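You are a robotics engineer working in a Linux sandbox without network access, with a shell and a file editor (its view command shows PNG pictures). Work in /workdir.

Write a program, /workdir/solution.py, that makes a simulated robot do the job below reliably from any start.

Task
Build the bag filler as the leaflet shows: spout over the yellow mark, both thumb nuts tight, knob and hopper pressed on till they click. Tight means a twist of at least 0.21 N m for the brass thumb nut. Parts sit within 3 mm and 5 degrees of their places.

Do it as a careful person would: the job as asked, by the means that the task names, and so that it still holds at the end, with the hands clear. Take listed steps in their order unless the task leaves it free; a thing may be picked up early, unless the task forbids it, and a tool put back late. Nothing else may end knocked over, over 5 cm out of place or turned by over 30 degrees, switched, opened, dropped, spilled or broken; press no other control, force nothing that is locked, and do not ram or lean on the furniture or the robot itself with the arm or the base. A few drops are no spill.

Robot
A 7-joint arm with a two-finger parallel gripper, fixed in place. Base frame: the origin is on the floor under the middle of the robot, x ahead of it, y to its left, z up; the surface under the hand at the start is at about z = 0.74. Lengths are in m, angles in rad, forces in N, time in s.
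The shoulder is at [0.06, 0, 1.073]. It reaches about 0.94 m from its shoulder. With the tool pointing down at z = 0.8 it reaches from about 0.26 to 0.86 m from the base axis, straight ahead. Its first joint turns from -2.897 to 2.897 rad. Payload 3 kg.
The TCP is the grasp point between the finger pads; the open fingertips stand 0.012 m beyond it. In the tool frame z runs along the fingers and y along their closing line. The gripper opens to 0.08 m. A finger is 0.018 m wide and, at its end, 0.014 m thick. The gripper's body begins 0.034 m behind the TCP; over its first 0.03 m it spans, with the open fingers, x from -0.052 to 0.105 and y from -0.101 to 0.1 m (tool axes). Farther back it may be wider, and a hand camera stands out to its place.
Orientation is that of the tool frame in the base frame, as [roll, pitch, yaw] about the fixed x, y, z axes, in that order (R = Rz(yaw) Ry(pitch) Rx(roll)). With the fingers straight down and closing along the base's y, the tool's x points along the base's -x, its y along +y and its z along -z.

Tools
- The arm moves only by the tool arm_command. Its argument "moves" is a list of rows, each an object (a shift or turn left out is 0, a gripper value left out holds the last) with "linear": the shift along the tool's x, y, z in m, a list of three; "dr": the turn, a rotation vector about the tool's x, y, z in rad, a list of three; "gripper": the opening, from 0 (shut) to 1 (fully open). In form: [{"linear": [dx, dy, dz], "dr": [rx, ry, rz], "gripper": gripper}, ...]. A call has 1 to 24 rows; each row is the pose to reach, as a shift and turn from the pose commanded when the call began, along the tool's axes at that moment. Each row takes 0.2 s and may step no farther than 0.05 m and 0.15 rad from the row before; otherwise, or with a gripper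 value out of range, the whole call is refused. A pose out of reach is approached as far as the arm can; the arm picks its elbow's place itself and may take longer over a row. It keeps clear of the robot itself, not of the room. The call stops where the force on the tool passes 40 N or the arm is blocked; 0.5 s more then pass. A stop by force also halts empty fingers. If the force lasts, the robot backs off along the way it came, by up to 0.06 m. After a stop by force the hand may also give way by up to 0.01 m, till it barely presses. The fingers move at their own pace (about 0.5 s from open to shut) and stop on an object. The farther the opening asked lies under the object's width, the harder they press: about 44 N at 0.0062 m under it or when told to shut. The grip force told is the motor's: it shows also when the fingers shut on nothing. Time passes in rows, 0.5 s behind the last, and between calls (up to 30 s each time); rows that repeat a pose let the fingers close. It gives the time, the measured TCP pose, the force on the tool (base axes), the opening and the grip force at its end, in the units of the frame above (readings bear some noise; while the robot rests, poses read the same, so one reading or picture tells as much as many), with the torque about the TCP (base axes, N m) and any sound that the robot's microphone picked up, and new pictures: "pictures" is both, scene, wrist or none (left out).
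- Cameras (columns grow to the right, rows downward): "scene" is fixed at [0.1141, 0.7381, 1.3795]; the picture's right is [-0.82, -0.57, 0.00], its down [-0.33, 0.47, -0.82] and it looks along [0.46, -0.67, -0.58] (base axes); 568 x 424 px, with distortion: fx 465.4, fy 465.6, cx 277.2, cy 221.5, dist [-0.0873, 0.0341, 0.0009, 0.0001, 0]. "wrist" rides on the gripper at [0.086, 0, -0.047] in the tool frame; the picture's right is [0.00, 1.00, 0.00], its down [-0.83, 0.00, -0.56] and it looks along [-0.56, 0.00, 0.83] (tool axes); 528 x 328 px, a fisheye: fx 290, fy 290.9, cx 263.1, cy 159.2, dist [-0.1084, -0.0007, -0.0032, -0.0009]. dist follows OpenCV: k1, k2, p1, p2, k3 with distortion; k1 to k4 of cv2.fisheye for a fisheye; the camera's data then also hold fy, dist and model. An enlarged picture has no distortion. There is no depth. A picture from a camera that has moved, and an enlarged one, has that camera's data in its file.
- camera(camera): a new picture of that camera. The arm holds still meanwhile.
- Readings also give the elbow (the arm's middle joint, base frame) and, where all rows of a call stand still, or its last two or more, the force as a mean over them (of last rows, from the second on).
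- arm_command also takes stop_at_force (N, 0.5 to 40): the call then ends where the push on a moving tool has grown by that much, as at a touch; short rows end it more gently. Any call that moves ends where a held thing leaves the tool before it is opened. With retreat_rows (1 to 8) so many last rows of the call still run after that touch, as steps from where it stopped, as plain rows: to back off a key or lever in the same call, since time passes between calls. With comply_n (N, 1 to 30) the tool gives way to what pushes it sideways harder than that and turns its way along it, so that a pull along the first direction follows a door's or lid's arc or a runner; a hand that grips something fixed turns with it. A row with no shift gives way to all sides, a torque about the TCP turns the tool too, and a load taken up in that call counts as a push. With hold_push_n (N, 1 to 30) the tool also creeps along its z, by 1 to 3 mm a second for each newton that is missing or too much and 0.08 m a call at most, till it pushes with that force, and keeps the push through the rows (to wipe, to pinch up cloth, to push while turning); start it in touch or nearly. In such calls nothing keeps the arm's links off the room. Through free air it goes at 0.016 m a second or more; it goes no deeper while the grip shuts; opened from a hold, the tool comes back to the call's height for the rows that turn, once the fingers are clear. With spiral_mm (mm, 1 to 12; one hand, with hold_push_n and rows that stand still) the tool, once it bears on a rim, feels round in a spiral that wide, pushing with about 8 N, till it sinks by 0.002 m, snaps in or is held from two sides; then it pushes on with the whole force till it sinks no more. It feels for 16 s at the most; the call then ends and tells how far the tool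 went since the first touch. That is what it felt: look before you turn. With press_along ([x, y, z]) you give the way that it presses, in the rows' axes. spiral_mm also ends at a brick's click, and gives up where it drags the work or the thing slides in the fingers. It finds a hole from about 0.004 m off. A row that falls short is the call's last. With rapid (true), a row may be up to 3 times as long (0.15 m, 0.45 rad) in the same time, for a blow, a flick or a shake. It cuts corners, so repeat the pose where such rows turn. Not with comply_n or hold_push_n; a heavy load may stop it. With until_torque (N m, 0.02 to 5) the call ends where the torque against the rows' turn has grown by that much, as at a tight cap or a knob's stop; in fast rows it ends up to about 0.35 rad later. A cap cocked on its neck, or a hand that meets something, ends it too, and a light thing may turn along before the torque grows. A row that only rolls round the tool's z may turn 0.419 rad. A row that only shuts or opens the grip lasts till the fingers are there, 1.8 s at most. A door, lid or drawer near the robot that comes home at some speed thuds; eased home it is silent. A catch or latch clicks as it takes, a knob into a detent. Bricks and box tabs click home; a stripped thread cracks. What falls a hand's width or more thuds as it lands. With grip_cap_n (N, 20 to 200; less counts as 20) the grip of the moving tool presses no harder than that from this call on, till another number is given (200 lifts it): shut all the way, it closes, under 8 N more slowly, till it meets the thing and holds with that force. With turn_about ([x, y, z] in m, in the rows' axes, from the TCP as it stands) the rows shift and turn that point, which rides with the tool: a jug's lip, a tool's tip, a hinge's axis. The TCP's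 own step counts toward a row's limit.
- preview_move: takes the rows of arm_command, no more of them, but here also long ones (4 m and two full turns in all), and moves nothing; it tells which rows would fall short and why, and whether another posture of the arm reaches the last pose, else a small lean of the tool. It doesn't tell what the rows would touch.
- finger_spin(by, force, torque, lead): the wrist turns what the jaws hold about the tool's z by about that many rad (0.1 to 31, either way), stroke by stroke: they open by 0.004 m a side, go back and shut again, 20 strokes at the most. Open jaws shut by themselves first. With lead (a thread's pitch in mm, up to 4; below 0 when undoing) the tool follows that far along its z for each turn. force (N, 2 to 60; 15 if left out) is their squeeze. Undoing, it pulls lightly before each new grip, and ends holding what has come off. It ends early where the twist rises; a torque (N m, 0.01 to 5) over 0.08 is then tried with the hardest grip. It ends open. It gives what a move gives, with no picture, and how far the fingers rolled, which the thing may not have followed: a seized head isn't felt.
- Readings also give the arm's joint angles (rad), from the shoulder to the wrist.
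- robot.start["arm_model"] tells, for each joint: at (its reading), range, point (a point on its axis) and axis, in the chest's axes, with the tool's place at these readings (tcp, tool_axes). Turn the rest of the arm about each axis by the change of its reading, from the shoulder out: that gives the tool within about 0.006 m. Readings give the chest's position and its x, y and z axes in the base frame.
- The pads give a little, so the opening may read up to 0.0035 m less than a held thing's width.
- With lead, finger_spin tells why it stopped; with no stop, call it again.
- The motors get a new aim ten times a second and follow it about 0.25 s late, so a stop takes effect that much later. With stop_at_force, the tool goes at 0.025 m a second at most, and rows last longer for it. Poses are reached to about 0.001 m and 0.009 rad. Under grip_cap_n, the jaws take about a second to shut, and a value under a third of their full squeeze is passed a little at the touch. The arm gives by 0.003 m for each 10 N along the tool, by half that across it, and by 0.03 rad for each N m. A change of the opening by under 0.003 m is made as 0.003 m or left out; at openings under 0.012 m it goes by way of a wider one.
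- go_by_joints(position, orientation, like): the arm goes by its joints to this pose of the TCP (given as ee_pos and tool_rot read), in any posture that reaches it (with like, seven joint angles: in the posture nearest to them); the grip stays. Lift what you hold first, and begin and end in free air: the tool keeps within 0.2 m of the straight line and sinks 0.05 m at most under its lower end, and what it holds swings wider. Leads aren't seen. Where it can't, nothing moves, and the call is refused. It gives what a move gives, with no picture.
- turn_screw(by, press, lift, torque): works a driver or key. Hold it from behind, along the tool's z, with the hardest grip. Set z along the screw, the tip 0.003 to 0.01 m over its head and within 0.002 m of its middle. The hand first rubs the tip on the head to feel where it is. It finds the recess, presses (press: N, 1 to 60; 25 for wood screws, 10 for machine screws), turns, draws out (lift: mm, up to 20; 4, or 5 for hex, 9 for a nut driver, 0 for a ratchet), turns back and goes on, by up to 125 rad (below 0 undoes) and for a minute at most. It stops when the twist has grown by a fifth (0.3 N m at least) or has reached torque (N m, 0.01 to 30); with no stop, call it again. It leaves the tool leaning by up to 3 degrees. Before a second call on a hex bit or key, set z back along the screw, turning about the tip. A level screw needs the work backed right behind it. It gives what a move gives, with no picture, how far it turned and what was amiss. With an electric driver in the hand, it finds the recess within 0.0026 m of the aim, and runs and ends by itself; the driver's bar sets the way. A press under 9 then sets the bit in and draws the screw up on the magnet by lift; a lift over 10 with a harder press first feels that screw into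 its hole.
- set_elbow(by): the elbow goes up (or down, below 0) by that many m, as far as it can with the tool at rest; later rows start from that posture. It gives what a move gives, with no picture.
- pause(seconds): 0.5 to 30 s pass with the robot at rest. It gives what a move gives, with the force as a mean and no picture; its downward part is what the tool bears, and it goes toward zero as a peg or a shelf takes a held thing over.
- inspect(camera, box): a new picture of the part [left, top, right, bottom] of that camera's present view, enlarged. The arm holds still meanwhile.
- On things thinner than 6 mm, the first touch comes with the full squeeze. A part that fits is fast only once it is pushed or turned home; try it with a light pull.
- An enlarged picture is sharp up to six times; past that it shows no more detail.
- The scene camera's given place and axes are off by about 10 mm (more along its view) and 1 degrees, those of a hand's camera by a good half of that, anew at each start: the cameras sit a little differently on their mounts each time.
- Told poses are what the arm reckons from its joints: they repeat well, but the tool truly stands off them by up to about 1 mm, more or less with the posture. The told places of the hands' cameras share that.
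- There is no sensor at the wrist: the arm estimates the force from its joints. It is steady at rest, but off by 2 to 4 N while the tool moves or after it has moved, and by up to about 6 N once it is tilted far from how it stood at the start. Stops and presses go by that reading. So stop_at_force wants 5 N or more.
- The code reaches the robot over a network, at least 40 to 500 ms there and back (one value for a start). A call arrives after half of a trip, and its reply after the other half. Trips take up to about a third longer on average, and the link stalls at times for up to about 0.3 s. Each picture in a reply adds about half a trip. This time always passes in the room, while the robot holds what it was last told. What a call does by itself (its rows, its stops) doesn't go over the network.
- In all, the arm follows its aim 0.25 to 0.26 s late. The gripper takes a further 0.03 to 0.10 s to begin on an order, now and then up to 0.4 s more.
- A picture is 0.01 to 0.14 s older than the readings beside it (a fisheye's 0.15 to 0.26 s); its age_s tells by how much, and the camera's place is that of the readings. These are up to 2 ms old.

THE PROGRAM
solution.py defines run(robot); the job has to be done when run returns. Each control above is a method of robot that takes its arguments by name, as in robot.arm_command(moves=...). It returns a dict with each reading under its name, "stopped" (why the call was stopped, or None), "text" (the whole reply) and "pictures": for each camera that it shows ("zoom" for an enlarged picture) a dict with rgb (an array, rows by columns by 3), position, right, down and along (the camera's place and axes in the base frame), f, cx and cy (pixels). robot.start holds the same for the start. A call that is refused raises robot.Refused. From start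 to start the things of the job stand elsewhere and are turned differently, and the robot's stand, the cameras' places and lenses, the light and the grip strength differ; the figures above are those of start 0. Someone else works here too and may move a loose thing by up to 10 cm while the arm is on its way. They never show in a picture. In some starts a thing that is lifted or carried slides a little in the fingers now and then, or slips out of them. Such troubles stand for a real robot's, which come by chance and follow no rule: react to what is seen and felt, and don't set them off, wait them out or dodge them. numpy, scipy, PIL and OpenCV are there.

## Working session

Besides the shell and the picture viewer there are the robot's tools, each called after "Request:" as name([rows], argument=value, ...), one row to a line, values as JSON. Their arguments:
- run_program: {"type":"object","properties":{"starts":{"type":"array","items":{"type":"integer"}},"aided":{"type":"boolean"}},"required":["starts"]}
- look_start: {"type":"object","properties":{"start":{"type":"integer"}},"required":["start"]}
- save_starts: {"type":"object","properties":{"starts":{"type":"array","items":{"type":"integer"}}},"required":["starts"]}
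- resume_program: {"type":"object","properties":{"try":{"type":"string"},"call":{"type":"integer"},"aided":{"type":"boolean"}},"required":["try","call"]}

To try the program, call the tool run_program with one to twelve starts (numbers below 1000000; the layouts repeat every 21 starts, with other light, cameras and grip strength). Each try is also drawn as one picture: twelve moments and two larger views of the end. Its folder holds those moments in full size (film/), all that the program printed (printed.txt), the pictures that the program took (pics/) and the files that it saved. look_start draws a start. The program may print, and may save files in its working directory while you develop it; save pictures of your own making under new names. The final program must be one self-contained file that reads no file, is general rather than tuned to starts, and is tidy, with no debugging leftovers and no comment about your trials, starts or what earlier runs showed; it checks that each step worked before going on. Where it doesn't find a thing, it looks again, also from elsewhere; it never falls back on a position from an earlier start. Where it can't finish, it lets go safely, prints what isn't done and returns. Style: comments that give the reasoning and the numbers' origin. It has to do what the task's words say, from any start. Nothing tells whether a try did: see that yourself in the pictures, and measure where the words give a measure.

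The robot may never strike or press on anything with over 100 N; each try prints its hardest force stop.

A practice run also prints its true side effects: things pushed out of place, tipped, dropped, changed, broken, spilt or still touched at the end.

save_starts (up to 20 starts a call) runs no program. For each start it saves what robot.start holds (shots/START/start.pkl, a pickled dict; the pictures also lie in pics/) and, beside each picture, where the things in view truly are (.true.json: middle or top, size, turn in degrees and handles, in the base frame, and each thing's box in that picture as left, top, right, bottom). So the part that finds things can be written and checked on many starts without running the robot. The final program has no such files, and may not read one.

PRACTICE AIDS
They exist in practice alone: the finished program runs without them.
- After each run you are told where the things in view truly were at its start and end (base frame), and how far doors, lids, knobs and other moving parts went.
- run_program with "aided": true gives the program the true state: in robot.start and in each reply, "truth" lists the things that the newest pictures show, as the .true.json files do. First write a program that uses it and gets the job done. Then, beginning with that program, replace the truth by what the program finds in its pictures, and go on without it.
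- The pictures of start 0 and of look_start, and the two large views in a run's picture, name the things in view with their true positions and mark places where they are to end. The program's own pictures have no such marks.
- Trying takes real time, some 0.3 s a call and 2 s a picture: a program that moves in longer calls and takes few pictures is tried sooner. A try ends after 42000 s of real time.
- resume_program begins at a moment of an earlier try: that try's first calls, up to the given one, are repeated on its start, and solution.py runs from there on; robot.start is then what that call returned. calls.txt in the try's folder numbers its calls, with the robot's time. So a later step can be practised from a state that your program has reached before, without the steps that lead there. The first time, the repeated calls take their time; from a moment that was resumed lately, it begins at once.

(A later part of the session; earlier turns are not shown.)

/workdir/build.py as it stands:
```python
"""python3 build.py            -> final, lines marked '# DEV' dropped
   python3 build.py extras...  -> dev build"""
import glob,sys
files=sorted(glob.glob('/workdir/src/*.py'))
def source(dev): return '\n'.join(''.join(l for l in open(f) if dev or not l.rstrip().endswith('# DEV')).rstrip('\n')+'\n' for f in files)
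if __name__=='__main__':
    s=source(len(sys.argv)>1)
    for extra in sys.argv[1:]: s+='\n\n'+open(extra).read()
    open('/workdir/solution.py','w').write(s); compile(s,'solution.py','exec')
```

```bash
cd /workdir; head -230 src/70_mount.py
```

```text
# ---------------------------------------------------------------------------------------------
# The job
# ---------------------------------------------------------------------------------------------

TIGHT = 0.4         # N m: the 0.21 asked for, plus the 0.19 by which the reading wanders
SEATED = 2.8 * MM   # within the 3 mm asked for
ATTEMPTS = 8        # for each step


class Job(Workplace):
    def __init__(self, robot):
        super().__init__(robot)
        self.first_sight = self.first_support = None   # of the held part, right after the grip
        self.resting = None                            # how it lay, as on the table over the origin
        self.unfastened = False                        # the last part has yet to be screwed or pressed
        self.least_room = LEAST_ROOM                   # for a pick; less as a last resort

    # ----- Picking and setting down -----

    def see_in_hand(self, expected):
        """The part's pose in the tool's frame, its support, and how far that is from the expected.

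        The pads centre it, but it can slide and tip. A round part's tilt is hard to see, so a
        change has to fit clearly better than none.
        """
        part, tool = self.held, self.arm.pose
        part.pose = tool @ expected
        views = [self.picture_of(part, 12 * MM)]
        twist = 0.7 * (part.kind in PLATES)
        found, support = fit(views, part.shape, part.pose, spans(1.5, 1, 1.5, yaw=twist),
                             spans(0.5, 0.5, 0.5, pitch=0.2, yaw=twist), frame=tool)
        for reach in (6, 16):
            other, rival = fit(views, part.shape, part.pose, spans(reach, 1, reach, pitch=reach, yaw=twist), frame=tool)
            if rival > support + CLEARLY_MORE:
                found, support = other, rival
        corners = part.shape.corners
        return inv(tool) @ found, support, np.linalg.norm(carry(found, corners) - carry(part.pose, corners), axis=1).max()

    def follow_slide(self):
        """Corrects the grasp by what the part has moved since it was gripped; True if it has.

        Comparing with the first sight cancels the fit's bias along the line of sight.
        """
        seen, support, moved = self.see_in_hand(self.first_sight)
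        say("slide", as_six(seen @ inv(self.first_sight)) * 1e3, support, moved * 1e3)  # DEV
        if support < 0.55 * self.first_support:
            self.arm.move(self.arm.aim)
            self.feel_for_part()
            raise Trouble(f"the {self.held.kind} is no longer as it was gripped")
        if moved > 1.2 * MM:
            self.grasp, self.first_sight = inv(seen) @ self.first_sight @ self.grasp, seen
        return moved > 1.2 * MM

    def aim_at(self, part):
        """Measures a part from over it. A plate that was shifted along itself still meets many of its
        edges where they were, so plates are sought farther round."""
        views = [self.picture_of(part, 14 * MM)]
        found, support = self.measure(part, views, 40 if part.kind in PLATES else 12, 10)
        say("hover", (found - part.pose)[:3, 3] * 1e3, support, part.foot(), part.lean())  # DEV
        if support < SOME_SUPPORT:
            self.doubted.append(part)
        if support < SOME_SUPPORT or apart(found, part.pose) > 14 * MM:
            raise Trouble(f"the {part.kind} is not where it was seen")
        part.pose = self.levelled(part, found, grounded(Thing(part.kind, found), self.things(part))[2, 3], views)

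    def pick(self, part, pick):
        arm = self.arm
        reach = pick.grasp @ shift(y=pick.aside)
        part.pose = pick.tool @ inv(reach)
        arm.fingers(pick.opening)
        self.travel(backed_off(pick.tool, part.points()[:, 2].max() + 35 * MM - pick.tool[2, 3]))
        self.aim_at(part)
        tool = part.pose @ reach
        if arm.probe(backed_off(tool, 15 * MM), 12 * MM):
            arm.settle(backed_off(tool, 15 * MM))
            arm.probe(tool, 4 * MM)
        if np.linalg.norm((arm.pose - tool)[:3, 3]) > 2.5 * MM:
            tips = box_corners(finger_boxes(pick.opening)[:1])
            self.touched = np.vstack([self.touched, carry(arm.pose, tips[tips[:, 2] > 0])])
            arm.move(backed_off(arm.aim, 30 * MM), 15 * MM)
            raise Trouble(f"the fingers did not get round the {part.kind}")
        arm.fingers(0, grip_cap_n=30 if part.kind == "hopper" else 200)   # its wall is thin plastic
        say("grip", arm.width * 1e3, arm.reply["gripper_force"], arm.reply["force"], as_six(inv(tool) @ arm.pose) * 1e3)  # DEV
        if abs(arm.width - pick.width + MM) > pick.slack or arm.width < 0.5 * MM:
            arm.fingers(pick.opening)
            arm.move(backed_off(arm.aim, 30 * MM), 15 * MM)
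            self.doubted.append(part)
            raise Trouble(f"what the fingers felt was not the {part.kind}")
        # Where the hand stands off its aim, the part lies that much off, unless the pads centre it.
        self.grasp = pick.grasp @ nudge(as_six(inv(tool) @ arm.pose) * [1, 0, 1, 0, 1, 0])
        self.held, self.held_width = part, arm.width
        self.resting = turn(z=-yaw_of(tool)) @ shift(*-part.middle()[:2], TABLE - part.foot()) @ part.pose
        self.first_sight, self.first_support, off = self.see_in_hand(inv(self.grasp))
        say("first", as_six(self.first_sight @ self.grasp) * 1e3, self.first_support, off * 1e3)  # DEV
        if off > 3 * MM:
            self.grasp = inv(self.first_sight)
        # Slowly off a peg (22 mm high) that it may stand on. No part weighs over 3 N, and none is forced.
        free = arm.move(lifted(tool, 30 * MM), 10 * MM, stop_at_force=25)
        self.feel_for_part()
        if not free:
            self.let_go(part.pose)
            self.doubted.append(part)
            raise Trouble(f"the {part.kind} does not come up")

    def let_go(self, place):
        self.arm.fingers(self.held_width + PLAY + 3 * MM)
        self.held.pose, self.held = place, None
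        self.arm.move(lifted(self.arm.aim, 30 * MM), 15 * MM)

    def free_places(self, part, resting):
        """Level frames on the floor with bare table for the resting part; roomy and near ones first.

        Their x runs across the arm, since the hand can lean farthest to the sides.
        """
        taken, bare = cKDTree(self.obstacles(part.pose, part, radius=2.0)[:, :2]), cKDTree(self.bare)
        places = []
        for radius, angle in itertools.product(np.arange(0.36, 0.66, 0.04), np.arange(-1.5, 1.5, 0.1)):
            for twist in (np.pi / 2, 0)[:1 + (part.kind in PLATES)]:
                place = level(*around(radius, angle, 0)[:3, 3], angle + twist)
                ground = carry(place @ resting, part.shape.cloud[::7])[:, :2]
                free = taken.query(ground)[0].min()
                if free > 25 * MM and apart(place, self.built[0].pose) < OWN_AREA - 0.1 and bare.query(ground)[0].max() < 15 * MM:
                    places.append((apart(place, part.pose) - 6 * min(free, 0.14) + abs(radius - 0.5), place))
        return [place for _, place in sorted(places, key=lambda pair: pair[0])]

    def set_down(self, tool):
        place = tool @ inv(self.grasp)
        self.travel(lifted(tool, 30 * MM))
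        self.follow_slide()
        self.travel(lifted(place, 15 * MM) @ self.grasp)
        self.arm.probe(lifted(place, -MM) @ self.grasp, 2 * MM)
        self.feel_for_part()
        self.let_go(place)

    def clear_top(self, part):
        """Takes the loose things that stand on a part off it."""
        for thing in self.loose:
            if thing is not part and part.shape.holds(carry(inv(part.pose), [*thing.middle()[:2], thing.foot() - 5 * MM])):
                if not self.put_aside(thing):
                    raise Trouble(f"the {thing.kind} stands on the {part.kind}")

    def put_aside(self, part, suits=lambda moved: True, askew=True):
        """Takes the part to a free place, as near to upright as can be; False if there is no way.

        So close to the table the hand can't turn by a right angle. A squat part is then let go still
        leaning, as little as can be, and tips the rest of the way: a knob from 27 degrees, a nut from 40.
        """
        self.clear_top(part)
        kind, now, obstacles = part.kind, part.lean(), self.obstacles(part.pose, part)
        for lean in (lean for lean in LOOKS[kind].leans if lean < now + 25):
            places = self.free_places(part, rest(kind, lean, TABLE))[:12:4]
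            for short in (0,) if now - lean < 45 or kind == "long sleeve" else (0, 10, 20, 30):
                for place in places:
                    plan = plan_move(part, place @ rest(kind, lean + short, TABLE), obstacles, self.obstacles(place, part),
                                     self.least_room, askew=askew and kind != "long sleeve" and now < 45)
                    if not plan:
                        break
                    moved = Thing(kind, place @ rest(kind, lean, TABLE))
                    if lean or suits(moved):
                        say("aside", kind, place[:2, 3] * 1e3, np.degrees([pitch_of(plan.pick.tool), plan.pick.tool[2, 1], pitch_of(plan.place)]), now, lean, short, plan.cost)  # DEV
                        self.pick(part, plan.pick)
                        self.set_down(plan.place)
                        if short:
                            part.pose = moved.pose
                        return True
        return False

    def make_room(self, part):
        """Puts aside a neighbour that keeps the hand from the part; False if that is no help."""
        def free_without(*others):
            obstacles = self.obstacles(part.pose, part, *others)
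            return any(best_pick(part, grasp, width, obstacles, self.least_room)
                       for _, width, grasp in grasps(part.kind, False))

        near = cKDTree(part.points())
        distance = {thing: near.query(thing.points())[0].min() for thing in self.loose if thing is not part}
        neighbours = sorted((thing for thing in distance if distance[thing] < 0.11), key=distance.get)
        if free_without() or not free_without(*neighbours):
            return False
        return any(map(self.put_aside, [thing for thing in neighbours if free_without(thing)] or neighbours))

    def dislodge(self, part):
        """The last resort for a part that can't be gripped properly: lifts or pushes it out of its place."""
        obstacles = self.obstacles(part.pose, part)
        if part.lean() > 1 and not on_edge(part) and (pick := rough_pick(part, obstacles, self.least_room)):
            say("rough", np.degrees(pitch_of(pick.tool)), pick.width * 1e3, pick.cost)  # DEV
            self.pick(part, pick)
            return True
        shove = best_shove(part, obstacles, self.obstacles(part.pose, *self.loose), self.bare, self.least_room)
        # The close look makes sure that nothing foreign is pushed.
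        if not shove or self.look_at(part, shove[0], 12, 12 * MM)[0] is None:
            return False
        start, end = shove
        say("shove", start[:3, 3] * 1e3, end[:3, 3] * 1e3, np.degrees(pitch_of(start)))  # DEV
        self.arm.fingers(0, grip_cap_n=20)
        self.travel(backed_off(start, 60 * MM))
        if self.arm.probe(start, 6 * MM):
            self.arm.probe(end, 5 * MM)
        self.arm.move(backed_off(self.arm.aim, 50 * MM), 15 * MM)
        self.lost = part
        return True

    def prepare(self, step, goal):
        """A part for the step and a plan for it. Where no one grasp will do, it is first stood elsewhere."""
        def plan_for(thing):
            plans = (plan_move(thing, goal, self.obstacles(thing.pose, part), self.obstacles(goal, part),
                               self.least_room, drop * MM) for drop in step.drops)
            return next(filter(None, plans), None)

        parts = [thing for thing in self.loose if thing.kind == step.kind]
        if not parts:
            raise Trouble(f"no {step.kind} is to be seen")
        # The highest first: that one stands on something, and may be in the other's way.
        part = max(parts, key=lambda thing: round(thing.middle()[2] / 0.003) - apart(thing.pose, goal))
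        self.clear_top(part)
        for _ in range(6):
            plan = plan_for(part)
            # A fallen part is best stood up first; only the short sleeve is squared well enough by the pads.
            ready = plan and (part.lean() < 1 or part.kind == "short sleeve")
            if not ready and self.put_aside(part, plan_for, askew=False):
                continue
            if plan:
                say("plan", plan.cost, np.degrees([pitch_of(plan.pick.tool), pitch_of(plan.place)]), plan.drop * 1e3, posture(plan.pick.tool).stretch * 1e3, plan.pick.grasp[:3, 3] * 1e3, plan.pick.aside * 1e3)  # DEV
                return part, plan
            if not (self.make_room(part) or self.put_aside(part, plan_for)):
                break
        if self.dislodge(part):
            raise Trouble(f"the {part.kind} lay too awkwardly to be gripped")
        self.doubted.append(part)
```

```bash
cd /workdir; tail -n +231 src/70_mount.py
```

```text
        self.least_room, self.touched = MM, self.touched[:0]
        raise Trouble(f"there is no way to grip the {part.kind}")

    # ----- Mounting -----

    def find_host(self, host, like):
        """One view errs by about 1 mm, so a small difference is only taken by half."""
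        found, _ = self.look_at(host, like, 8 if host.kind == "base" else 3, 3 * MM)
        if found is None:
            raise Trouble(f"the {host.kind} is not where it was")
        change = inv(host.pose) @ found
        say("host", as_six(change) * 1e3)  # DEV
        if np.abs(carry(change, host.shape.corners) - host.shape.corners).max() < 3 * MM:
            found = host.pose @ nudge(as_six(change) / 2)
        if host is self.built[0]:
            self.move_base(found)
        host.pose = found

    def lower(self, seated, step, drop):
        """Lowers the held part from over its entry; True if it gets to where it is to be let go."""
        arm = self.arm
        end = drop or -2 * MM
        inside = max(step.entry - 4 * MM, drop + 1.5 * MM)

        def height():
            return arm.pose[2, 3] - seated[2, 3]

        if not arm.probe(lifted(seated, step.entry + 4 * MM), 5 * MM):
            return False
        arm.settle(lifted(seated, step.entry + 4 * MM))
        if not arm.probe(lifted(seated, max(step.entry - 7 * MM, end)), 1.5 * MM) and height() > inside:
            self.feel_for_part()
            arm.spiral()
            say("spiral", (arm.pose - seated)[:3, 3] * 1e3)  # DEV
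        # From here on the host leads: going on from where it has pushed the hand eases the side load.
        for _ in range(3):
            if not drop + 1.5 * MM < height() <= inside:
                break
            arm.move(lifted(arm.pose, end - height()), 4 * MM, still=1, stop_at_force=GUARD)
        self.feel_for_part()
        say("down", (arm.pose - seated)[:3, 3] * 1e3, arm.reply["force"])  # DEV
        return height() <= min(inside, drop + 10 * MM)

    def set_on(self, step, host, seat, plan):
        for attempt in range(3):
            if attempt:
                self.find_host(host, plan.place)
            for _ in range(4):
                self.travel(lifted(host.pose @ seat, step.entry + 20 * MM) @ self.grasp)
                if not self.follow_slide():
                    break
            if self.lower(host.pose @ seat @ self.grasp, step, plan.drop):
                return self.let_go(host.pose @ step.seat)
            above = (lifted(host.pose @ seat, step.entry + 20 * MM) @ self.grasp)[2, 3]
            self.arm.move(lifted(self.arm.aim, above - self.arm.aim[2, 3]), 10 * MM)
        raise Trouble(f"the {step.kind} does not go on")

    def sits(self, part, entry):
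        """Looks whether the part is at its seat; a slanting sight shows its height.

        If it isn't, but has caught above it or beside it, it is given that pose.
        """
        seat = part.pose
        found, views = self.look_at(part, hand_pose((0, 0, 0), yaw_of(self.arm.aim), -0.3), 8, SEATED)
        if found is None:
            rise = min(entry, 40 * MM) / 2
            found, support = fit(views, part.shape, lifted(seat, rise), spans(12, 12, rise / MM + 4, 10, 10, 4),
                                 others=self.occluders(part, self.arm.pose))
            say("caught", as_six(inv(part.pose) @ found) * 1e3, support)  # DEV
            if support < SOME_SUPPORT:
                self.lost = part
                raise Trouble(f"the {part.kind} is not on its seat")
        say("check", as_six(inv(part.pose) @ found) * 1e3)  # DEV
        if np.linalg.norm((found - seat)[:3, 3]) < SEATED and found[2, 2] > np.cos(0.07):
            return True
        part.pose = found
        return False

    def host_of(self, step):
        return next(thing for thing in self.built if thing.kind == step.host)

    def place(self, step):
        host = self.host_of(step)
        for _ in range(3):
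            part, plan = self.prepare(step, host.pose @ step.seat)
            seat = inv(host.pose) @ plan.place @ inv(plan.pick.grasp)   # turned as suits the hand
            self.find_host(host, plan.place)
            self.pick(part, plan.pick)
            self.arm.clicked = False
            try:
                self.set_on(step, host, seat, plan)
            except Trouble:
                # What slips out right over its seat may well have dropped into it.
                if self.held or apart(self.lost.pose, host.pose @ step.seat) > 20 * MM:
                    raise
                part.pose = host.pose @ step.seat
            if self.sits(part, step.entry):
                self.loose.remove(part)
                self.built.append(part)
                self.unfastened = step.sink > 0
                return
        raise Trouble(f"the {step.kind} keeps catching")

    # ----- Fastening -----

    def screw_down(self, nut, sink):
        """Runs the nut down in long strokes of the wrist, then tightens it.

        The least grip slips round a seated nut before the twist can do harm, so it serves for the
        quick strokes. The tightening is slow, at the full grip, and has to be felt twice running.
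        """
        arm = self.arm
        middle = carry(nut.pose, [0, 0, 20 * MM - sink])   # the pads span the wheel all the way down
        half_stroke, opening = LAST_JOINT[1] - 0.4, GRIPS["nut"][0].width * MM + 2 * PLAY
        start = hand_pose(middle, azimuth(middle) - LAST_JOINT[0])
        arm.fingers(opening)
        self.travel(lifted(start, 25 * MM))
        arm.settle(lifted(start, 25 * MM))
        if not arm.probe(start, 5 * MM):
            raise Trouble("the fingers did not get round the nut")

        def turn_back(to):
            arm.roll(to - yaw_of(inv(start) @ arm.aim), 0.41, opening)

        def holds_against(twist):
            turn_back(0)
            arm.fingers(0, grip_cap_n=200)
            return not arm.roll(0.9, 0.04, until_torque=twist) and "torque" in arm.reply["stopped"]

        needed = sink / THREAD_PITCH * np.pi / half_stroke
        tight = False
        for stroke in range(1, int(2 * needed)):
            turn_back(-half_stroke)
            free = arm.roll(2 * half_stroke, 0.41, 0, grip_cap_n=20, until_torque=0.3)
            say("stroke", stroke, (arm.pose - start)[:3, 3] * 1e3, arm.width * 1e3, arm.reply["force"], arm.reply["ft_torque"][2])  # DEV
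            if arm.width < 25 * MM:
                break
            if stroke > needed - (0 if free else 2):
                # A weak grip may slip before the reading has grown by the whole margin.
                twist = TIGHT if stroke < needed + 4 else 0.3
                tight = holds_against(twist) and holds_against(twist)
                if tight:
                    break
        arm.fingers(opening)
        arm.move(lifted(arm.aim, 30 * MM), 15 * MM)
        if not tight:
            raise Trouble("the nut does not get tight")

    def press_home(self, part):
        """Presses with the fingertips, shut on the knob and spread on the hopper's rim, till it clicks."""
        arm = self.arm
        opening = 73 * MM if part.kind == "hopper" else 0.0
        touch = carry(part.pose, [0, 0, part.shape.height + 12 * MM])
        obstacles = self.obstacles(part.pose, part)
        tool = min(filter(reachable, (hand_pose(touch, yaw_of(arm.aim) + twist) for twist in np.arange(8) * np.pi / 4)),
                   key=lambda tool: strain(tool, opening, obstacles)[0], default=None)
        if tool is None:
            raise Trouble(f"the {part.kind} is out of reach")
        arm.fingers(opening, grip_cap_n=20)
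        self.travel(lifted(tool, 15 * MM))
        arm.settle(lifted(tool, 15 * MM))
        arm.probe(tool, 3 * MM)
        # The arm gives like a spring of 2 to 3 N per mm, so each stage adds some 10 N, up to 45 N.
        for depth in np.arange(6, 23, 4) * MM:
            if arm.clicked or not arm.move(lifted(tool, -depth), 1.5 * MM, still=1):
                break
            say("press", (arm.pose - tool)[:3, 3] * 1e3, arm.reply["force"])  # DEV
        arm.move(lifted(tool, 20 * MM), 8 * MM)
        if not arm.clicked:
            raise Trouble(f"the {part.kind} did not click")

    def fasten(self, step):
        part = self.built[-1]
        part.pose = self.host_of(step).pose @ step.seat
        if part.kind == "nut":
            self.screw_down(part, step.sink)
        elif not self.arm.clicked:
            self.press_home(part)
        part.pose = lifted(part.pose, -step.sink)
        if part.kind == "nut" and not self.sits(part, step.sink):
            raise Trouble("the nut has stuck before its seat")
        self.unfastened = False

    # ----- The whole -----

    def free_hand(self):
        """Lays what is held on the table, the way up that it was found, and lifts the hand clear."""
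        if self.held:
            pick = Pick(0, self.arm.aim, self.grasp, self.held_width, 0)
            self.arm.move(lifted(self.arm.aim, 20 * MM), 10 * MM)
            for place in self.free_places(self.held, self.resting):
                plan = best_place(self.held.kind, pick, place @ self.resting, self.obstacles(place), 0.02)
                if plan:
                    self.travel(lifted(plan.place, 40 * MM))
                    self.arm.probe(lifted(plan.place, plan.drop or -MM), 3 * MM)
                    self.let_go(place @ self.resting)
                    break
        self.travel(drawn_in(lifted(self.arm.aim, max(0, SURVEY_HEIGHT - self.arm.aim[2, 3]))))

    def steps_left(self):
        return STEPS[max(len(self.built) - 1 - self.unfastened, 0):]

    def build(self):
        """After any trouble the whole workplace is looked over anew."""
        troubles = 0
        while self.steps_left() and troubles < ATTEMPTS:
            step = self.steps_left()[0]
            try:
                if troubles or not self.surveys:
                    self.free_hand()
                    self.look_round()
                if not self.unfastened:
                    self.place(step)
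                if self.unfastened:
                    self.fasten(step)
                troubles, self.least_room, self.touched = 0, LEAST_ROOM, self.touched[:0]
            except (Trouble, self.arm.robot.Refused) as trouble:
                print(f"Trouble with the {step.kind}: {trouble}.")
                troubles += 1


def run(robot):
    job = Job(robot)
    job.build()
    try:
        job.free_hand()
    except (Trouble, robot.Refused) as trouble:
        print(f"The hand could not be put out of the way: {trouble}.")
    left = [step.kind for step in job.steps_left()]
    print(f"Not done: {', '.join(left)}." if left else "The bag filler is built.")
```

```bash
cd /workdir; cat dev/stats.py dev/inject.py dev/debug.py dev/t_mock.py; ls runs | tail -40 | tr '\n' ' '; df -h /workdir | tail -1
```

```text
import re,sys,glob,collections,numpy as np
D=collections.defaultdict(list)
for f in sorted(sum((glob.glob(f'/workdir/runs/{r}_start*/log.txt') for r in sys.argv[1:]),[])):
    step=None; s=f.split('start')[1].split('/')[0]
    for l in open(f):
        m=re.match(r'([A-Z ]+) call',l)
        if m and m[1]!='SURVEY': step=m[1].lower()
        v=lambda k=0:[float(x) for x in re.findall(r'\[([^\]]*)\]',l)[k].split()]
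        t=l.split(']')[-1].split()
        if l.startswith('   look '): D['look '+l[8:].split(' [')[0]+(' (host)' if l[8:].split(' [')[0]!=step else '')].append((float(t[0]),s))
        if l.startswith('   hover'): D['hover '+step].append((float(t[0]),s))
        if l.startswith('   first'): D['first '+step].append((float(t[0]),s))
        if l.startswith('   check'): D['check '+step].append((-round(np.linalg.norm(v()[:3]),1),s))
        if l.startswith('   plan'): drop=float(l.split(']')[1].split()[0])
        if l.startswith('   down'): D['down '+step].append((-round(v()[2]-drop,1),s)); D['side '+step].append((-round(np.hypot(*v()[:2]),1),s))
for k in sorted(D): print(f'{k:22s} n{len(D[k]):3d} med {np.median([a for a,_ in D[k]]):5.2f} ',' '.join(f'{a:.2f}@{s}' for a,s in sorted(D[k])[:3]))
# drop test: the fingers open at a random moment of a carry
_rng=np.random.default_rng(int(_t.time()*1e3)%2**31); _JOB=[None]; _DROP=[None]; _SEEN=set()
_pk0=Job.pick
def _pick(self,part,pick):
    _JOB[0]=self; _DROP[0]=None; _pk0(self,part,pick); key=len(self.built)
    if key not in _SEEN and _rng.random()<0.36: _DROP[0]=_rng.random()
    _SEEN.add(key)
Job.pick=_pick
_fo=Arm.follow
def _follow(self,poses,still=0,**o):
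    j=_JOB[0]
    if j and j.held and _DROP[0] is not None and len(poses)>4 and not o:
        k=max(1,int(_DROP[0]*len(poses))); _DROP[0]=None
        if not _fo(self,poses[:k]): return False
        w=j.held_width; T=self.pose@inv(j.grasp)
        print('INJ',j.held.kind,'at',_f(T[:3,3]*1e3),'from base',_f(apart(T,j.built[0].pose)*1e3),flush=True)
        self.fingers(w+6*MM); self.reply=dict(self.reply,text=self.reply['text']+' left the tool')
        return False
    return _fo(self,poses,still,**o)
Arm.follow=_follow
import pickle as _pk, time as _t
import builtins as _b
_OUT=open('log.txt','w'); _TAIL=[]
def print(*a,**k):
    _b.print(*a,file=_OUT,flush=True); t=' '.join(map(str,a))
    if t.startswith(('Not done','The ','END','CRASH')): _TAIL.append(t.replace('Trouble with the ','')[:70])
_LOG=[]; DBG=[]; RANKS={}; _T0=_t.time(); _N=[0]; _SURV=[]
def _f(x):
    if isinstance(x,(str,bool,np.bool_)): return str(x)
    if np.ndim(x): return '['+' '.join(f'{v:.1f}' for v in np.ravel(x))+']'
    return f'{x:.3g}'
def say(*a): print('  ',*map(_f,a),f'#{len(_LOG)-1}',flush=True)
def extra(r):
    keys=('clock','ee_pos','tool_rot','force:','mean force','ft_torque','width','gripper_force','joint angles','elbow','joints allow','chest','truth')
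    return ' | '.join(l for l in r['text'].split('\n') if l and not l.startswith(keys))[:420].replace("the force on the tool changed by as much as was asked; the commanded pose now lies on the row's line, as far along as the tool got",'FORCE')
class _Spy:
    def __init__(s,r): s.r=r; s.start=r.start; s.Refused=r.Refused
    def __getattr__(s,name):
        def call(**k):
            _N[0]+=1; r=getattr(s.r,name)(**k)
            if name not in('inspect','camera'):
                e=extra(r)
                if r.get('stopped') or name!='arm_command' or any(w in e for w in('reach','sound','click','thud','spiral','hear')): print('     >',_N[0],name,e,flush=True)
            return r
        return call
def _pack(v): return dict(png=cv2.imencode('.jpg',v.rgb.astype(np.uint8),[1,97])[1],usable=cv2.imencode('.png',v.usable)[1],focal=v.focal,centre=v.centre,told=v.told,pose=v.pose)
_fit=fit; _QUIET=[0]
def fit(views,shape,guess,spread,sigma=None,others=(),frame=None):
    r=_fit(views,shape,guess,spread,sigma,others,frame)
    kind=[k for k,v in SHAPES.items() if v is shape][0]
    if not _QUIET[0]:
        _LOG.append(dict(kind=kind,guess=guess,spread=spread,sigma=sigma,frame=frame,others=[(o.kind,o.pose) for o in others],found=r[0],support=r[1],views=[_pack(v) for v in views]))
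    return r
_surf=Survey.surfaces
def _s(self): _SURV.append([_pack(v) for v in self.views]); return _surf(self)
Survey.surfaces=_s
_look=Workplace.look_round
def _l(self):
    _QUIET[0]=1
    try: _look(self)
    finally: _QUIET[0]=0
    print('SURVEY',_stamp(self),_f(as_six(self.arm.mount_error)*1e3),' '.join(t.kind[:3]+_f(np.round(t.middle()*1e3)).replace('.0','')+(f'L{t.lean():.0f}' if t.lean()>1 else '')+f'r{RANKS.get(t,0):.1f}' for t in self.things()),flush=True)
Workplace.look_round=_l
def _stamp(j): return f"call {_N[0]} sim {j.arm.reply['clock']:.0f} cpu {_t.process_time():.0f} real {_t.time()-_T0:.0f}"
_STATES={}
_mount=Job.place
def _m(self,step):
    print(step.kind.upper(),_stamp(self),flush=True); a=self.arm
    _STATES[_N[0]]=dict(loose=[(t.kind,t.pose) for t in self.loose],built=[(t.kind,t.pose) for t in self.built],boards=[(t.kind,t.pose) for t in self.boards],clutter=self.clutter,bare=self.bare,aim=a.aim,mount_error=a.mount_error,told_mount=a.told_mount,surveys=self.surveys,lens=dict(rgb=np.zeros(a.lens.rgb.shape,np.uint8),f=a.lens.focal[0],fy=a.lens.focal[1],cx=a.lens.centre[0],cy=a.lens.centre[1],model='fisheye',dist=a.lens.dist,position=[0,0,0],right=[1,0,0],down=[0,1,0],along=[0,0,1]))
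    return _mount(self,step)
Job.place=_m
_run=run; RESUME=None
def run(robot):
    spy=_Spy(robot)
    if RESUME:
        st=_pk.load(open(f'/workdir/runs/{RESUME[0]}/states.pkl','rb'))[RESUME[1]]; _N[0]=RESUME[1]
        spy.start=dict(robot.start,pictures={'wrist':st['lens']}); init=Workplace.__init__
        def _i(self,r):
            init(self,r); self.loose=[Thing(*t) for t in st['loose']]; self.built=[Thing(*t) for t in st['built']]
            self.boards=[Thing(*t) for t in st.get('boards',[])]; self.clutter,self.bare,self.surveys=st['clutter'],st['bare'],st['surveys']; a=self.arm; a.aim,a.mount_error,a.told_mount=st['aim'],st['mount_error'],st['told_mount']
        Workplace.__init__=_i
    try: _run(spy)
    except Exception:
        import traceback; print(traceback.format_exc()); _TAIL.append('CRASH')
    finally:
        print('END real',round(_t.time()-_T0))
        _b.print(' | '.join(_TAIL)[-420:])
        for n,o in(('fits',_LOG),('states',_STATES),('surveys',_SURV)): _pk.dump(o,open(n+'.pkl','wb'))
exec(open("/workdir/dev/lib.py").read())
import os,resource
VERB=os.environ.get('V')
def say(*a):
    if a[0]=='plan': OUT.append(f"{JOB.steps_left()[0].kind[:3]}{a[2][0]+.01:.0f}/{a[2][1]+.01:.0f}"+(f"d{a[3]:.0f}" if a[3] else '')+(f"(c{a[1]:.1f} {np.round(a[5])} a{a[6]:.0f})" if a[1]>2.9 or a[6] else ''))
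    if a[0]=='aside': OUT.append(f"ASIDE-{a[1][:3]}{np.round(a[3])}")
CUR=[None,0]; OUT=[]
class R:
    Refused=ZeroDivisionError
    def __init__(s,st): s.start=st; s.T=pose(st['ee_pos'],Rotation.from_euler('xyz',st['tool_rot']).as_matrix()); s.w=.08; s.n=0; s.t=0; s.worst=(1,None); s.far=0; s.low=[]; s.lr=(1,'')
    def arm_command(s,moves,**k):
        assert 1<=len(moves)<=24,len(moves); T0=s.T; s.n+=1; s.t+=.2*len(moves)+.8
        for m in moves:
            T=T0@nudge(np.r_[m.get('linear',[0,0,0]),m.get('dr',[0,0,0])]); d=as_six(inv(s.T)@T)
            assert np.linalg.norm(d[:3])<=.05 and (np.linalg.norm(d[3:])<=.15 or (np.linalg.norm(d[3:5])<1e-6 and abs(d[5])<.419)),d
            s.T=T; p=posture(T); s.far=max(s.far,p.stretch); assert abs(p.joint7-LAST_JOINT[0])<LAST_JOINT[1]-.1,p.joint7
            if 'gripper' in m: s.w=max(m['gripper']*.08,CUR[1]-MM if m['gripper']==0 else 0)
            g=body_gap(T,JOB.obstacles(T))
            if JOB.held and len(moves)>6 and not k and np.linalg.norm(d[:2] if abs(T[2,2])>.99 else (T[:3,:3]@d[:3])[:2])>.005: s.low.append(carry(T@inv(JOB.grasp),JOB.held.shape.cloud)[:,2].min()-TABLE); s.lr=min(s.lr,(round(JOB.room(T),3),CUR[0]))
            if g<s.worst[0]: s.worst=(round(g,4),CUR[0])
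        stop='torque' if k.get('until_torque',0)>=.4 else None
        return dict({'joint angles':[0]*7},ee_pos=s.T[:3,3],tool_rot=Rotation.from_matrix(s.T[:3,:3]).as_euler('xyz'),width=s.w,stopped=stop,text='heard: snap' if s.w<.027 and len(moves)==4 or s.w>.07 else '',force=[0,0,0],ft_torque=[0,0,0],gripper_force=44,clock=s.t)
def fit(views,shape,guess,*a,**k): return guess,.9
_real_pic=Arm.picture
for s in map(int,sys.argv[1:]):
    w=pickle.load(open(f'/workdir/dev/w{s}.pkl','rb')); T=[Thing(*t) for t in w['things']]; cl,bare=w['clutter'],w['bare']
    def look(self): self.surveys+=1; self.built=self.built or [t for t in T if t.kind=='base']; self.loose=[t for t in T if t not in self.built]; self.clutter,self.bare=cl,bare
    Workplace.look_round=look; Arm.picture=lambda s,b:None
    if 'pk' not in globals(): pk=Job.pick; pl=Job.place
    def pick(self,part,plan): CUR[:]=part.kind,plan.width; pk(self,part,plan)
    def place(self,step): CUR[0]=step.kind; pl(self,step)
    Job.pick=pick; Job.place=place; OUT.clear(); t0=time.time()
    r=R(pickle.load(open(f'/workdir/shots/{s%21}/start.pkl','rb'))); JOB=Job(r); JOB.build()
    print(s,' '.join(OUT),'| left',len(JOB.steps_left()),'calls',r.n,'sim',round(r.t),'gap',r.worst[0],r.worst[1],'carry',len(r.low),np.histogram(r.low,[0,.06,.1,.15,1])[0],r.lr,'far',round(r.far,3),'cpu',round(time.time()-t0),'MB',resource.getrusage(0).ru_maxrss//1024,flush=True)
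014_start37 014_start39 015_start0 016_start0 017_start29 017_start30 017_start32 017_start34 017_start36 017_start38 017_start40 017_start42 017_start52 017_start54 017_start56 017_start58 018_start43 018_start44 018_start45 018_start46 018_start47 018_start48 018_start49 018_start50 018_start51 018_start53 018_start55 018_start59 019_start105 019_start106 019_start107 019_start108 019_start109 019_start110 019_start111 019_start112 019_start115 019_start117 019_start119 019_start121 /dev/vda        252G  5.8G   76G   8% /
```

```bash
cd /workdir; cat dev/lib.py dev/t_fall.py dev/t_state.py
```

```text
import sys,pickle,json,glob,time
sys.path.insert(0,'/workdir')
import build
DBG=[]; RANKS={}
for _f in build.files: exec(compile(open(_f).read(),_f,'exec'))
from PIL import Image
np.set_printoptions(linewidth=200,suppress=True,precision=4)
STARTS=[0,3,4,5,8,10,12,13,14,15,17,18]
NAMES={'brass thumb nut':'nut','filler base':'base','green hopper lid':'lid','green portion slide':'slide','grey top plate':'top plate','hopper':'hopper','long sleeve':'long sleeve','short sleeve':'short sleeve','red slide knob':'knob','steel spout':'spout','white slide bed':'bed'}
def thing_pose(t):
    k=NAMES[t['name']]; T=level(*t['centre'][:2],t['foot_top_z'][0],np.radians(t['yaw']))
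    if k=='slide': T=T@shift(0,0.017,0)
    return T
def truth(s):
    th={}
    for c in('scene','wrist'):
        for t in json.load(open(f'/workdir/shots/{s}/pics/000_{c}.true.json'))['things']: th[(t['name'],tuple(t['centre']))]=t
    return [(NAMES[t['name']],thing_pose(t),t['tilt']) for t in th.values() if t['name'] in NAMES]
def data(s): return pickle.load(open(f'/workdir/runs/007_start{s}/log.pkl','rb'))
def loadpic(f):
    d=json.load(open(f.replace('.png','.json'))); d['rgb']=np.array(Image.open(f).convert('RGB')); return d
def draw(view,shape,place,others=(),im=None,col=(0,255,255)):
    if im is None: im=(255*(view.rgb/255)**.7).astype(np.uint8).copy(); im[view.usable==0]=im[view.usable==0]//2+[60,0,0]
    p,n=outline(view,shape,place,others)
    if len(p):
        for u in view.project(carry(place,p)): cv2.circle(im,(int(u[0]*16),int(u[1]*16)),12,col,-1,cv2.LINE_AA,4)
    return im
def sheet(ims,out='/workdir/pics/m.png',cols=3,scale=1):
    h=max(i.shape[0] for i in ims);w=max(i.shape[1] for i in ims);M=np.zeros((h*((len(ims)+cols-1)//cols),w*cols,3),np.uint8)
    for k,i in enumerate(ims): M[k//cols*h:k//cols*h+i.shape[0],k%cols*w:k%cols*w+i.shape[1]]=i if i.ndim==3 else i[...,None]
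    if scale!=1: M=cv2.resize(M,None,fx=scale,fy=scale,interpolation=cv2.INTER_AREA)
    Image.fromarray(M).save(out)
def true_things(s):
    out=[]
    for k,P,t in truth(s):
        if t>45: P=lifted(P,.01)@turn(y=np.pi/2)@shift(z=-.0135)
        out.append(Thing(k,P))
    return out
def topmap(things,cloud=None,sc=600):
    im=np.full((int(.95*sc),int(.95*sc),3),255,np.uint8); b=[t for t in things if t.kind=='base'][0]; a=azimuth(b.pose[:3,3])-.15
    F=turn(z=-a)@shift(-.06); px=lambda p:(np.c_[.45-carry(F,p)[:,1],.98-carry(F,p)[:,0]]*sc).astype(int)
    for r in(.5,.6,.7,.8,.9): cv2.circle(im,(int(.45*sc),int(.98*sc)),int(r*sc),(220,220,220))
    if cloud is not None:
        cloud=cloud[np.argsort(cloud[:,2])]
        for u,c in zip(px(cloud),cv2.applyColorMap(np.clip((cloud[:,2:]-.74)*1000,0,255).astype(np.uint8),cv2.COLORMAP_TURBO)[:,0,::-1]): cv2.circle(im,tuple(u),1,c.tolist(),-1)
    for t in things:
        for u in px(t.points()): cv2.circle(im,tuple(u),0,(90,90,90))
        cv2.putText(im,t.kind[:3],tuple(px(t.middle()[None])[0]+[6,-6]),0,.4,(255,0,0))
    return im
def load_fits(run):
    L=pickle.load(open(f'/workdir/runs/{run}/fits.pkl','rb'))
    for e in L:
        vs=[]
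        for d in e['views']:
            v=View(dict(rgb=cv2.imdecode(d['png'],1),f=d['focal'][0],fy=d['focal'][1],cx=d['centre'][0],cy=d['centre'][1],position=d['told'][:3,3],right=d['told'][:3,0],down=d['told'][:3,1],along=d['told'][:3,2]))
            v.pose=d['pose']; v.usable=cv2.imdecode(d['usable'],0); vs.append(v)
        e['views']=vs; e['others']=[Thing(*o) for o in e['others']]
    return L
def show_fits(run,idx=None,cols=6,size=330,guess=False):
    L=load_fits(run); ims=[]
    for i in (range(len(L)) if idx is None else idx):
        e=L[i]; v=e['views'][-1]; im=draw(v,SHAPES[e['kind']],e['found'],e['others'])
        if guess: draw(v,SHAPES[e['kind']],e['guess'],e['others'],im,(255,0,0))
        k=size/max(im.shape); im=cv2.resize(im,None,fx=k,fy=k,interpolation=cv2.INTER_AREA); cv2.putText(im,f"{i} {e['support']:.2f}",(3,14),0,.5,(255,255,0),1); ims.append(im)
    sheet(ims,cols=cols)
class _A(Arm):
    def __init__(s,st,m):
        s.clicked=False; s.note(st); s.lens=View(st['pictures']['wrist']); s.told_mount=inv(s.pose)@s.lens.told; s.mount_error=m
def survey_views(s):
    m,b=pickle.load(open('/workdir/dev/cal.pkl','rb'))[s]; a=_A(pickle.load(open(f'/workdir/shots/{s}/start.pkl','rb')),m); vs=[]
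    for l in data(s)['log']:
        if l['tag']=='cal': continue
        v=View(l['zoom']); v.pose=v.told@m; vs.append(a.view_from(None,v))
    return vs,b
def load_survey(run,i=0):
    vs=[]
    for d in pickle.load(open(f'/workdir/runs/{run}/surveys.pkl','rb'))[i]:
        v=View(dict(rgb=cv2.imdecode(d['png'],1),f=d['focal'][0],fy=d['focal'][1],cx=d['centre'][0],cy=d['centre'][1],position=d['told'][:3,3],right=d['told'][:3,0],down=d['told'][:3,1],along=d['told'][:3,2]))
        v.pose=d['pose']; v.usable=cv2.imdecode(d['usable'],0); vs.append(v)
    return vs
def bright(im): return (255*(im/255)**.7).astype(np.uint8)
def pick_fits(runs,pred):
    return [(r,i,e) for r in runs for i,e in enumerate(load_fits(r)) if pred(r,i,e)]
def show(entries,cols=6,size=280,refit=None,raw=False):
    ims=[]
    for r,i,e in entries:
        v=e['views'][-1]; found,sup=refit(e) if refit else (e['found'],e['support'])
        v=v.cropped(carry(found,SHAPES[e['kind']].grown(.012))); k=size/max(v.size)
        import copy as _c
        w=_c.copy(v); w.rgb=cv2.resize(v.rgb,None,fx=k,fy=k,interpolation=cv2.INTER_AREA if k<1 else cv2.INTER_CUBIC); w.usable=cv2.resize(v.usable,w.rgb.shape[1::-1]); w.size=np.array(w.rgb.shape[1::-1]); w.focal=v.focal*k; w.centre=(v.centre+.5)*k-.5
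        im=bright(w.rgb) if raw else draw(w,SHAPES[e['kind']],found,e['others'])
        cv2.putText(im,f"{r[-2:]} #{i} {sup:.2f}",(3,14),0,.5,(255,255,0),1); ims.append(im)
    sheet(ims,cols=cols)
B14=[f'014_start{s}' for s in (22,23,24,25,26,27,28,31,33,35,37,39)]
src=open('/workdir/dev/t_mock.py').read().split("for s in map")[0]; exec(src)
def say(*a):
    if a[0]=='plan': OUT.append(f"PLAN{a[2][0]+.01:.0f}/{a[2][1]+.01:.0f}")
    if a[0]=='rough': OUT.append(f'ROUGH p{a[1]:.0f} w{a[2]:.0f}')
    if a[0]=='aside': OUT.append(f"A-{a[1][:3]}({a[4]:.0f}>{a[5]}+{a[6]} p{a[3][0]:.0f}/{a[3][2]:.0f})")
Arm.picture=lambda s,b:None
pk=Job.pick
def pick(self,part,plan): CUR[:]=part.kind,plan.width; pk(self,part,plan)
Job.pick=pick
rng=np.random.default_rng(int(sys.argv[1]))
cases=[(i,l) for i,st in enumerate(STEPS) if i not in(1,5,9) and (len(sys.argv)<4 or st.kind in sys.argv[3:]) for l in LOOKS[st.kind].leans[1:]]
for rep in range(int(sys.argv[2])):
  for i,lean in cases:
    s=rng.choice([22,23,24,25,26,27,28,31,33,35,37,39]); w=pickle.load(open(f'/workdir/dev/w{s}.pkl','rb')); T=[Thing(*t) for t in w['things']]
    r=R(pickle.load(open(f'/workdir/shots/{s%21}/start.pkl','rb'))); JOB=j=Job(r); j.clutter,j.bare=w['clutter'],w['bare']; j.surveys=1
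    j.built=T[:1]; j.loose=T[1:]
    for st in STEPS[:i]:
        p=[t for t in j.loose if t.kind==st.kind][0]; j.loose.remove(p); p.pose=j.host_of(st).pose@st.seat; j.built.append(p)
    st=STEPS[i]; ps=[t for t in j.loose if t.kind==st.kind]; p=ps[0]
    for q in ps[1:]: j.loose.remove(q)
    a,b=p.middle()[:2],j.built[0].pose[:2,3]
    while True:
        xy=a+(b-a)*rng.uniform(0.3,1)+rng.normal(0,.03,2); P=level(*xy,0,rng.uniform(0,6.3))@rest(st.kind,lean,TABLE)
        if cKDTree(j.obstacles(P,p)).query(Thing(p.kind,P).points())[0].min()>.008: break
    p.pose=P; OUT.clear(); t0=time.time()
    for att in range(3):
        try:
            if att: j.free_hand()
            j.place(st); res='ok'; break
        except Trouble as e: res=str(e); OUT.append('T:'+res[-12:])
    print(s,st.kind,lean,f"r{np.linalg.norm(xy-[.06,0]):.2f} b{np.linalg.norm(xy-b):.2f}",' '.join(OUT),res,'gap',r.worst[0],'cpu',round(time.time()-t0),flush=True)
src=open('/workdir/dev/t_mock.py').read().split("for s in map")[0]; exec(src)
def job_at(run,call):
    global JOB
    st=pickle.load(open(f'/workdir/runs/{run}/states.pkl','rb'))[call]; s=int(run.split('start')[1])
    r=R(pickle.load(open(f'/workdir/shots/{s%21}/start.pkl','rb'))); JOB=j=Job(r); j.loose=[Thing(*t) for t in st['loose']]; j.built=[Thing(*t) for t in st['built']]
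    j.clutter,j.bare,j.surveys=st['clutter'],st['bare'],1; j.arm.aim=j.arm.pose=r.T=st['aim']; j.arm.mount_error=st['mount_error']; return j
Arm.picture=lambda s,b:None
```

```bash
cd /workdir; python3 build.py; for r in runs/017_* runs/018_*; do grep -h -B3 "slipped" $r/log.txt | cut -c1-150 | sed "s/^/${r##*start} /" ; done | head -90; echo; for r in runs/019_*; do echo "${r##*start}: $(grep -h -E 'INJ|Not done' $r/log.txt | sed -E 's/INJ //; s/ at \[[0-9.-]+ [0-9.-]+ ([0-9]+)\.[0-9]\] from base/ z\1 d/' | tr '\n' ';' | cut -c1-300)"; done
```

```text
32    grip 51.8 36.6 [2.2 1.5 2.2] [-0.1 0.3 -0.0 -1.6 -0.0 2.5] #89
32    first [-0.1 -0.5 0.0 0.0 0.0 -2.5] 1 0.801 #92
32      > 283 arm_command heard: thud | stopped in row 21: the held thing left the tool; the commanded pose is now the measured one
32 Trouble with the top plate: the top plate slipped out of the fingers.
34    grip 18.7 39.5 [-0.6 1.6 0.6] [-0.2 -0.2 -0.3 5.6 5.0 0.2] #1
34    first [-0.1 0.6 0.1 -0.0 -0.0 -0.0] 0.679 0.604 #4
34      > 65 arm_command heard: thud | stopped in row 11: the held thing left the tool; the commanded pose is now the measured one
34 Trouble with the long sleeve: the long sleeve slipped out of the fingers.
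38    look base [1.0 1.2 -2.3 -0.0 -0.0 -3.8] 0.852 #104
38    host [-0.1 -0.3 -0.0 -0.0 -0.0 -3.9] #105
38      > 268 arm_command heard: thud | stopped in row 5: the held thing left the tool; the commanded pose is now the measured one
38 Trouble with the nut: the nut slipped out of the fingers.
43    grip 17.9 38.3 [0.8 -0.4 -1.6] [-0.6 0.2 -0.3 1.6 -1.0 7.2] #66
43    first [0.8 -0.5 0.7 -0.0 14.0 0.0] 0.985 1.54 #69
43      > 203 arm_command heard: thud, thud | stopped in row 6: the held thing left the tool; the commanded pose is now the measured one
43 Trouble with the short sleeve: the short sleeve slipped out of the fingers.
43 --
43      > 278 arm_command stopped in row 2: FORCE
43    down [0.0 0.2 37.8] [-1.0 -0.5 -0.8] #79
43      > 280 arm_command heard: thud | stopped in row 15: the held thing left the tool; the commanded pose is now the measured one
43 Trouble with the short sleeve: the short sleeve slipped out of the fingers.
50    grip 4.6 28.3 [-1.7 -1.7 2.3] [-0.0 0.1 -0.5 -3.6 3.0 0.0] #142
50    first [-0.5 0.5 0.3 0.0 -2.7 -0.0] 0.899 0.98 #145
50      > 427 arm_command stopped in row 8: the held thing left the tool; the commanded pose is now the measured one
50 Trouble with the hopper: the hopper slipped out of the fingers.
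53    grip 55.7 37 [-1.6 -2.3 0.2] [-0.1 0.3 -0.4 1.6 -3.0 3.0] #27
53    first [-0.2 -0.4 0.4 0.0 -1.8 -3.1] 0.921 1.1 #30
53      > 119 arm_command stopped in row 4: the held thing left the tool; the commanded pose is now the measured one
53 Trouble with the bed: the bed slipped out of the fingers.
59    hover [1.0 0.5 -0.4] 0.742 0.74 0 #50
59    grip 18.4 29.5 [2.9 0.1 -0.6] [-0.1 -0.3 -0.1 -5.6 2.0 3.6] #51
59    first [-0.0 0.6 -0.2 0.0 1.2 0.0] 0.732 0.611 #54
59 Trouble with the short sleeve: the short sleeve slipped out of the fingers.
59 --
59    grip 2.7 30.2 [3.9 2.3 -0.5] [0.4 1.0 -0.7 6.6 -5.0 7.4] #173
59    first [-0.3 0.9 0.6 -0.0 -1.3 -0.0] 0.863 1.19 #176
59      > 600 arm_command heard: thud | stopped in row 6: the held thing left the tool; the commanded pose is now the measured one
59 Trouble with the hopper: the hopper slipped out of the fingers.
59 --
59    grip 23 29.6 [1.4 0.2 1.0] [0.5 0.1 -0.6 -1.6 -4.0 5.8] #200
59    first [0.3 0.4 -0.6 -0.0 -0.3 -0.0] 0.757 0.765 #203
59      > 713 arm_command stopped in row 12: the held thing left the tool; the commanded pose is now the measured one
59 Trouble with the lid: the lid slipped out of the fingers.
59 --
59    grip 23 30.1 [2.9 0.1 -0.5] [0.1 0.2 -0.3 -6.6 -4.0 1.8] #207
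59    first [0.4 0.3 -0.5 0.0 0.3 -0.0] 0.764 0.689 #210
59      > 777 arm_command stopped in row 5: the held thing left the tool; the commanded pose is now the measured one
59 Trouble with the lid: the lid slipped out of the fingers.

105: bed z804 d 185;short sleeve z793 d 357;slide z847 d 230;nut z935 d 88.6;Not done: nut, knob, hopper, lid.;
106: long sleeve z898 d 112;spout z851 d 261;nut z935 d 97.3;Not done: nut, knob, hopper, lid.;
107: spout z811 d 191;nut z812 d 134;
108: long sleeve z878 d 29.2;bed z785 d 178;short sleeve z816 d 251;slide z786 d 268;top plate z878 d 196;nut z921 d 159;knob z798 d 214;
109: long sleeve z931 d 102;bed z993 d 135;spout z905 d 114;hopper z786 d 543;lid z992 d 92.6;
110: bed z891 d 179;short sleeve z893 d 193;short sleeve z952 d 101;lid z990 d 69.1;Not done: lid.;
111: bed z932 d 123;short sleeve z911 d 64.4;short sleeve z798 d 289;
112: long sleeve z851 d 120;short sleeve z878 d 179;slide z954 d 64.7;nut z917 d 77.1;hopper z931 d 192;
115: nut z867 d 133;hopper z932 d 60.9;Not done: hopper, lid.;
117: long sleeve z937 d 122;long sleeve z895 d 95.2;short sleeve z860 d 296;Not done: short sleeve, slide, top plate, nut, nut, knob, hopper, lid.;
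119: long sleeve z787 d 184;spout z810 d 198;top plate z785 d 226;nut z922 d 99.9;Not done: nut, knob, hopper, lid.;
121: short sleeve z788 d 246;nut z933 d 16.3;Not done: nut, knob, hopper, lid.;
```

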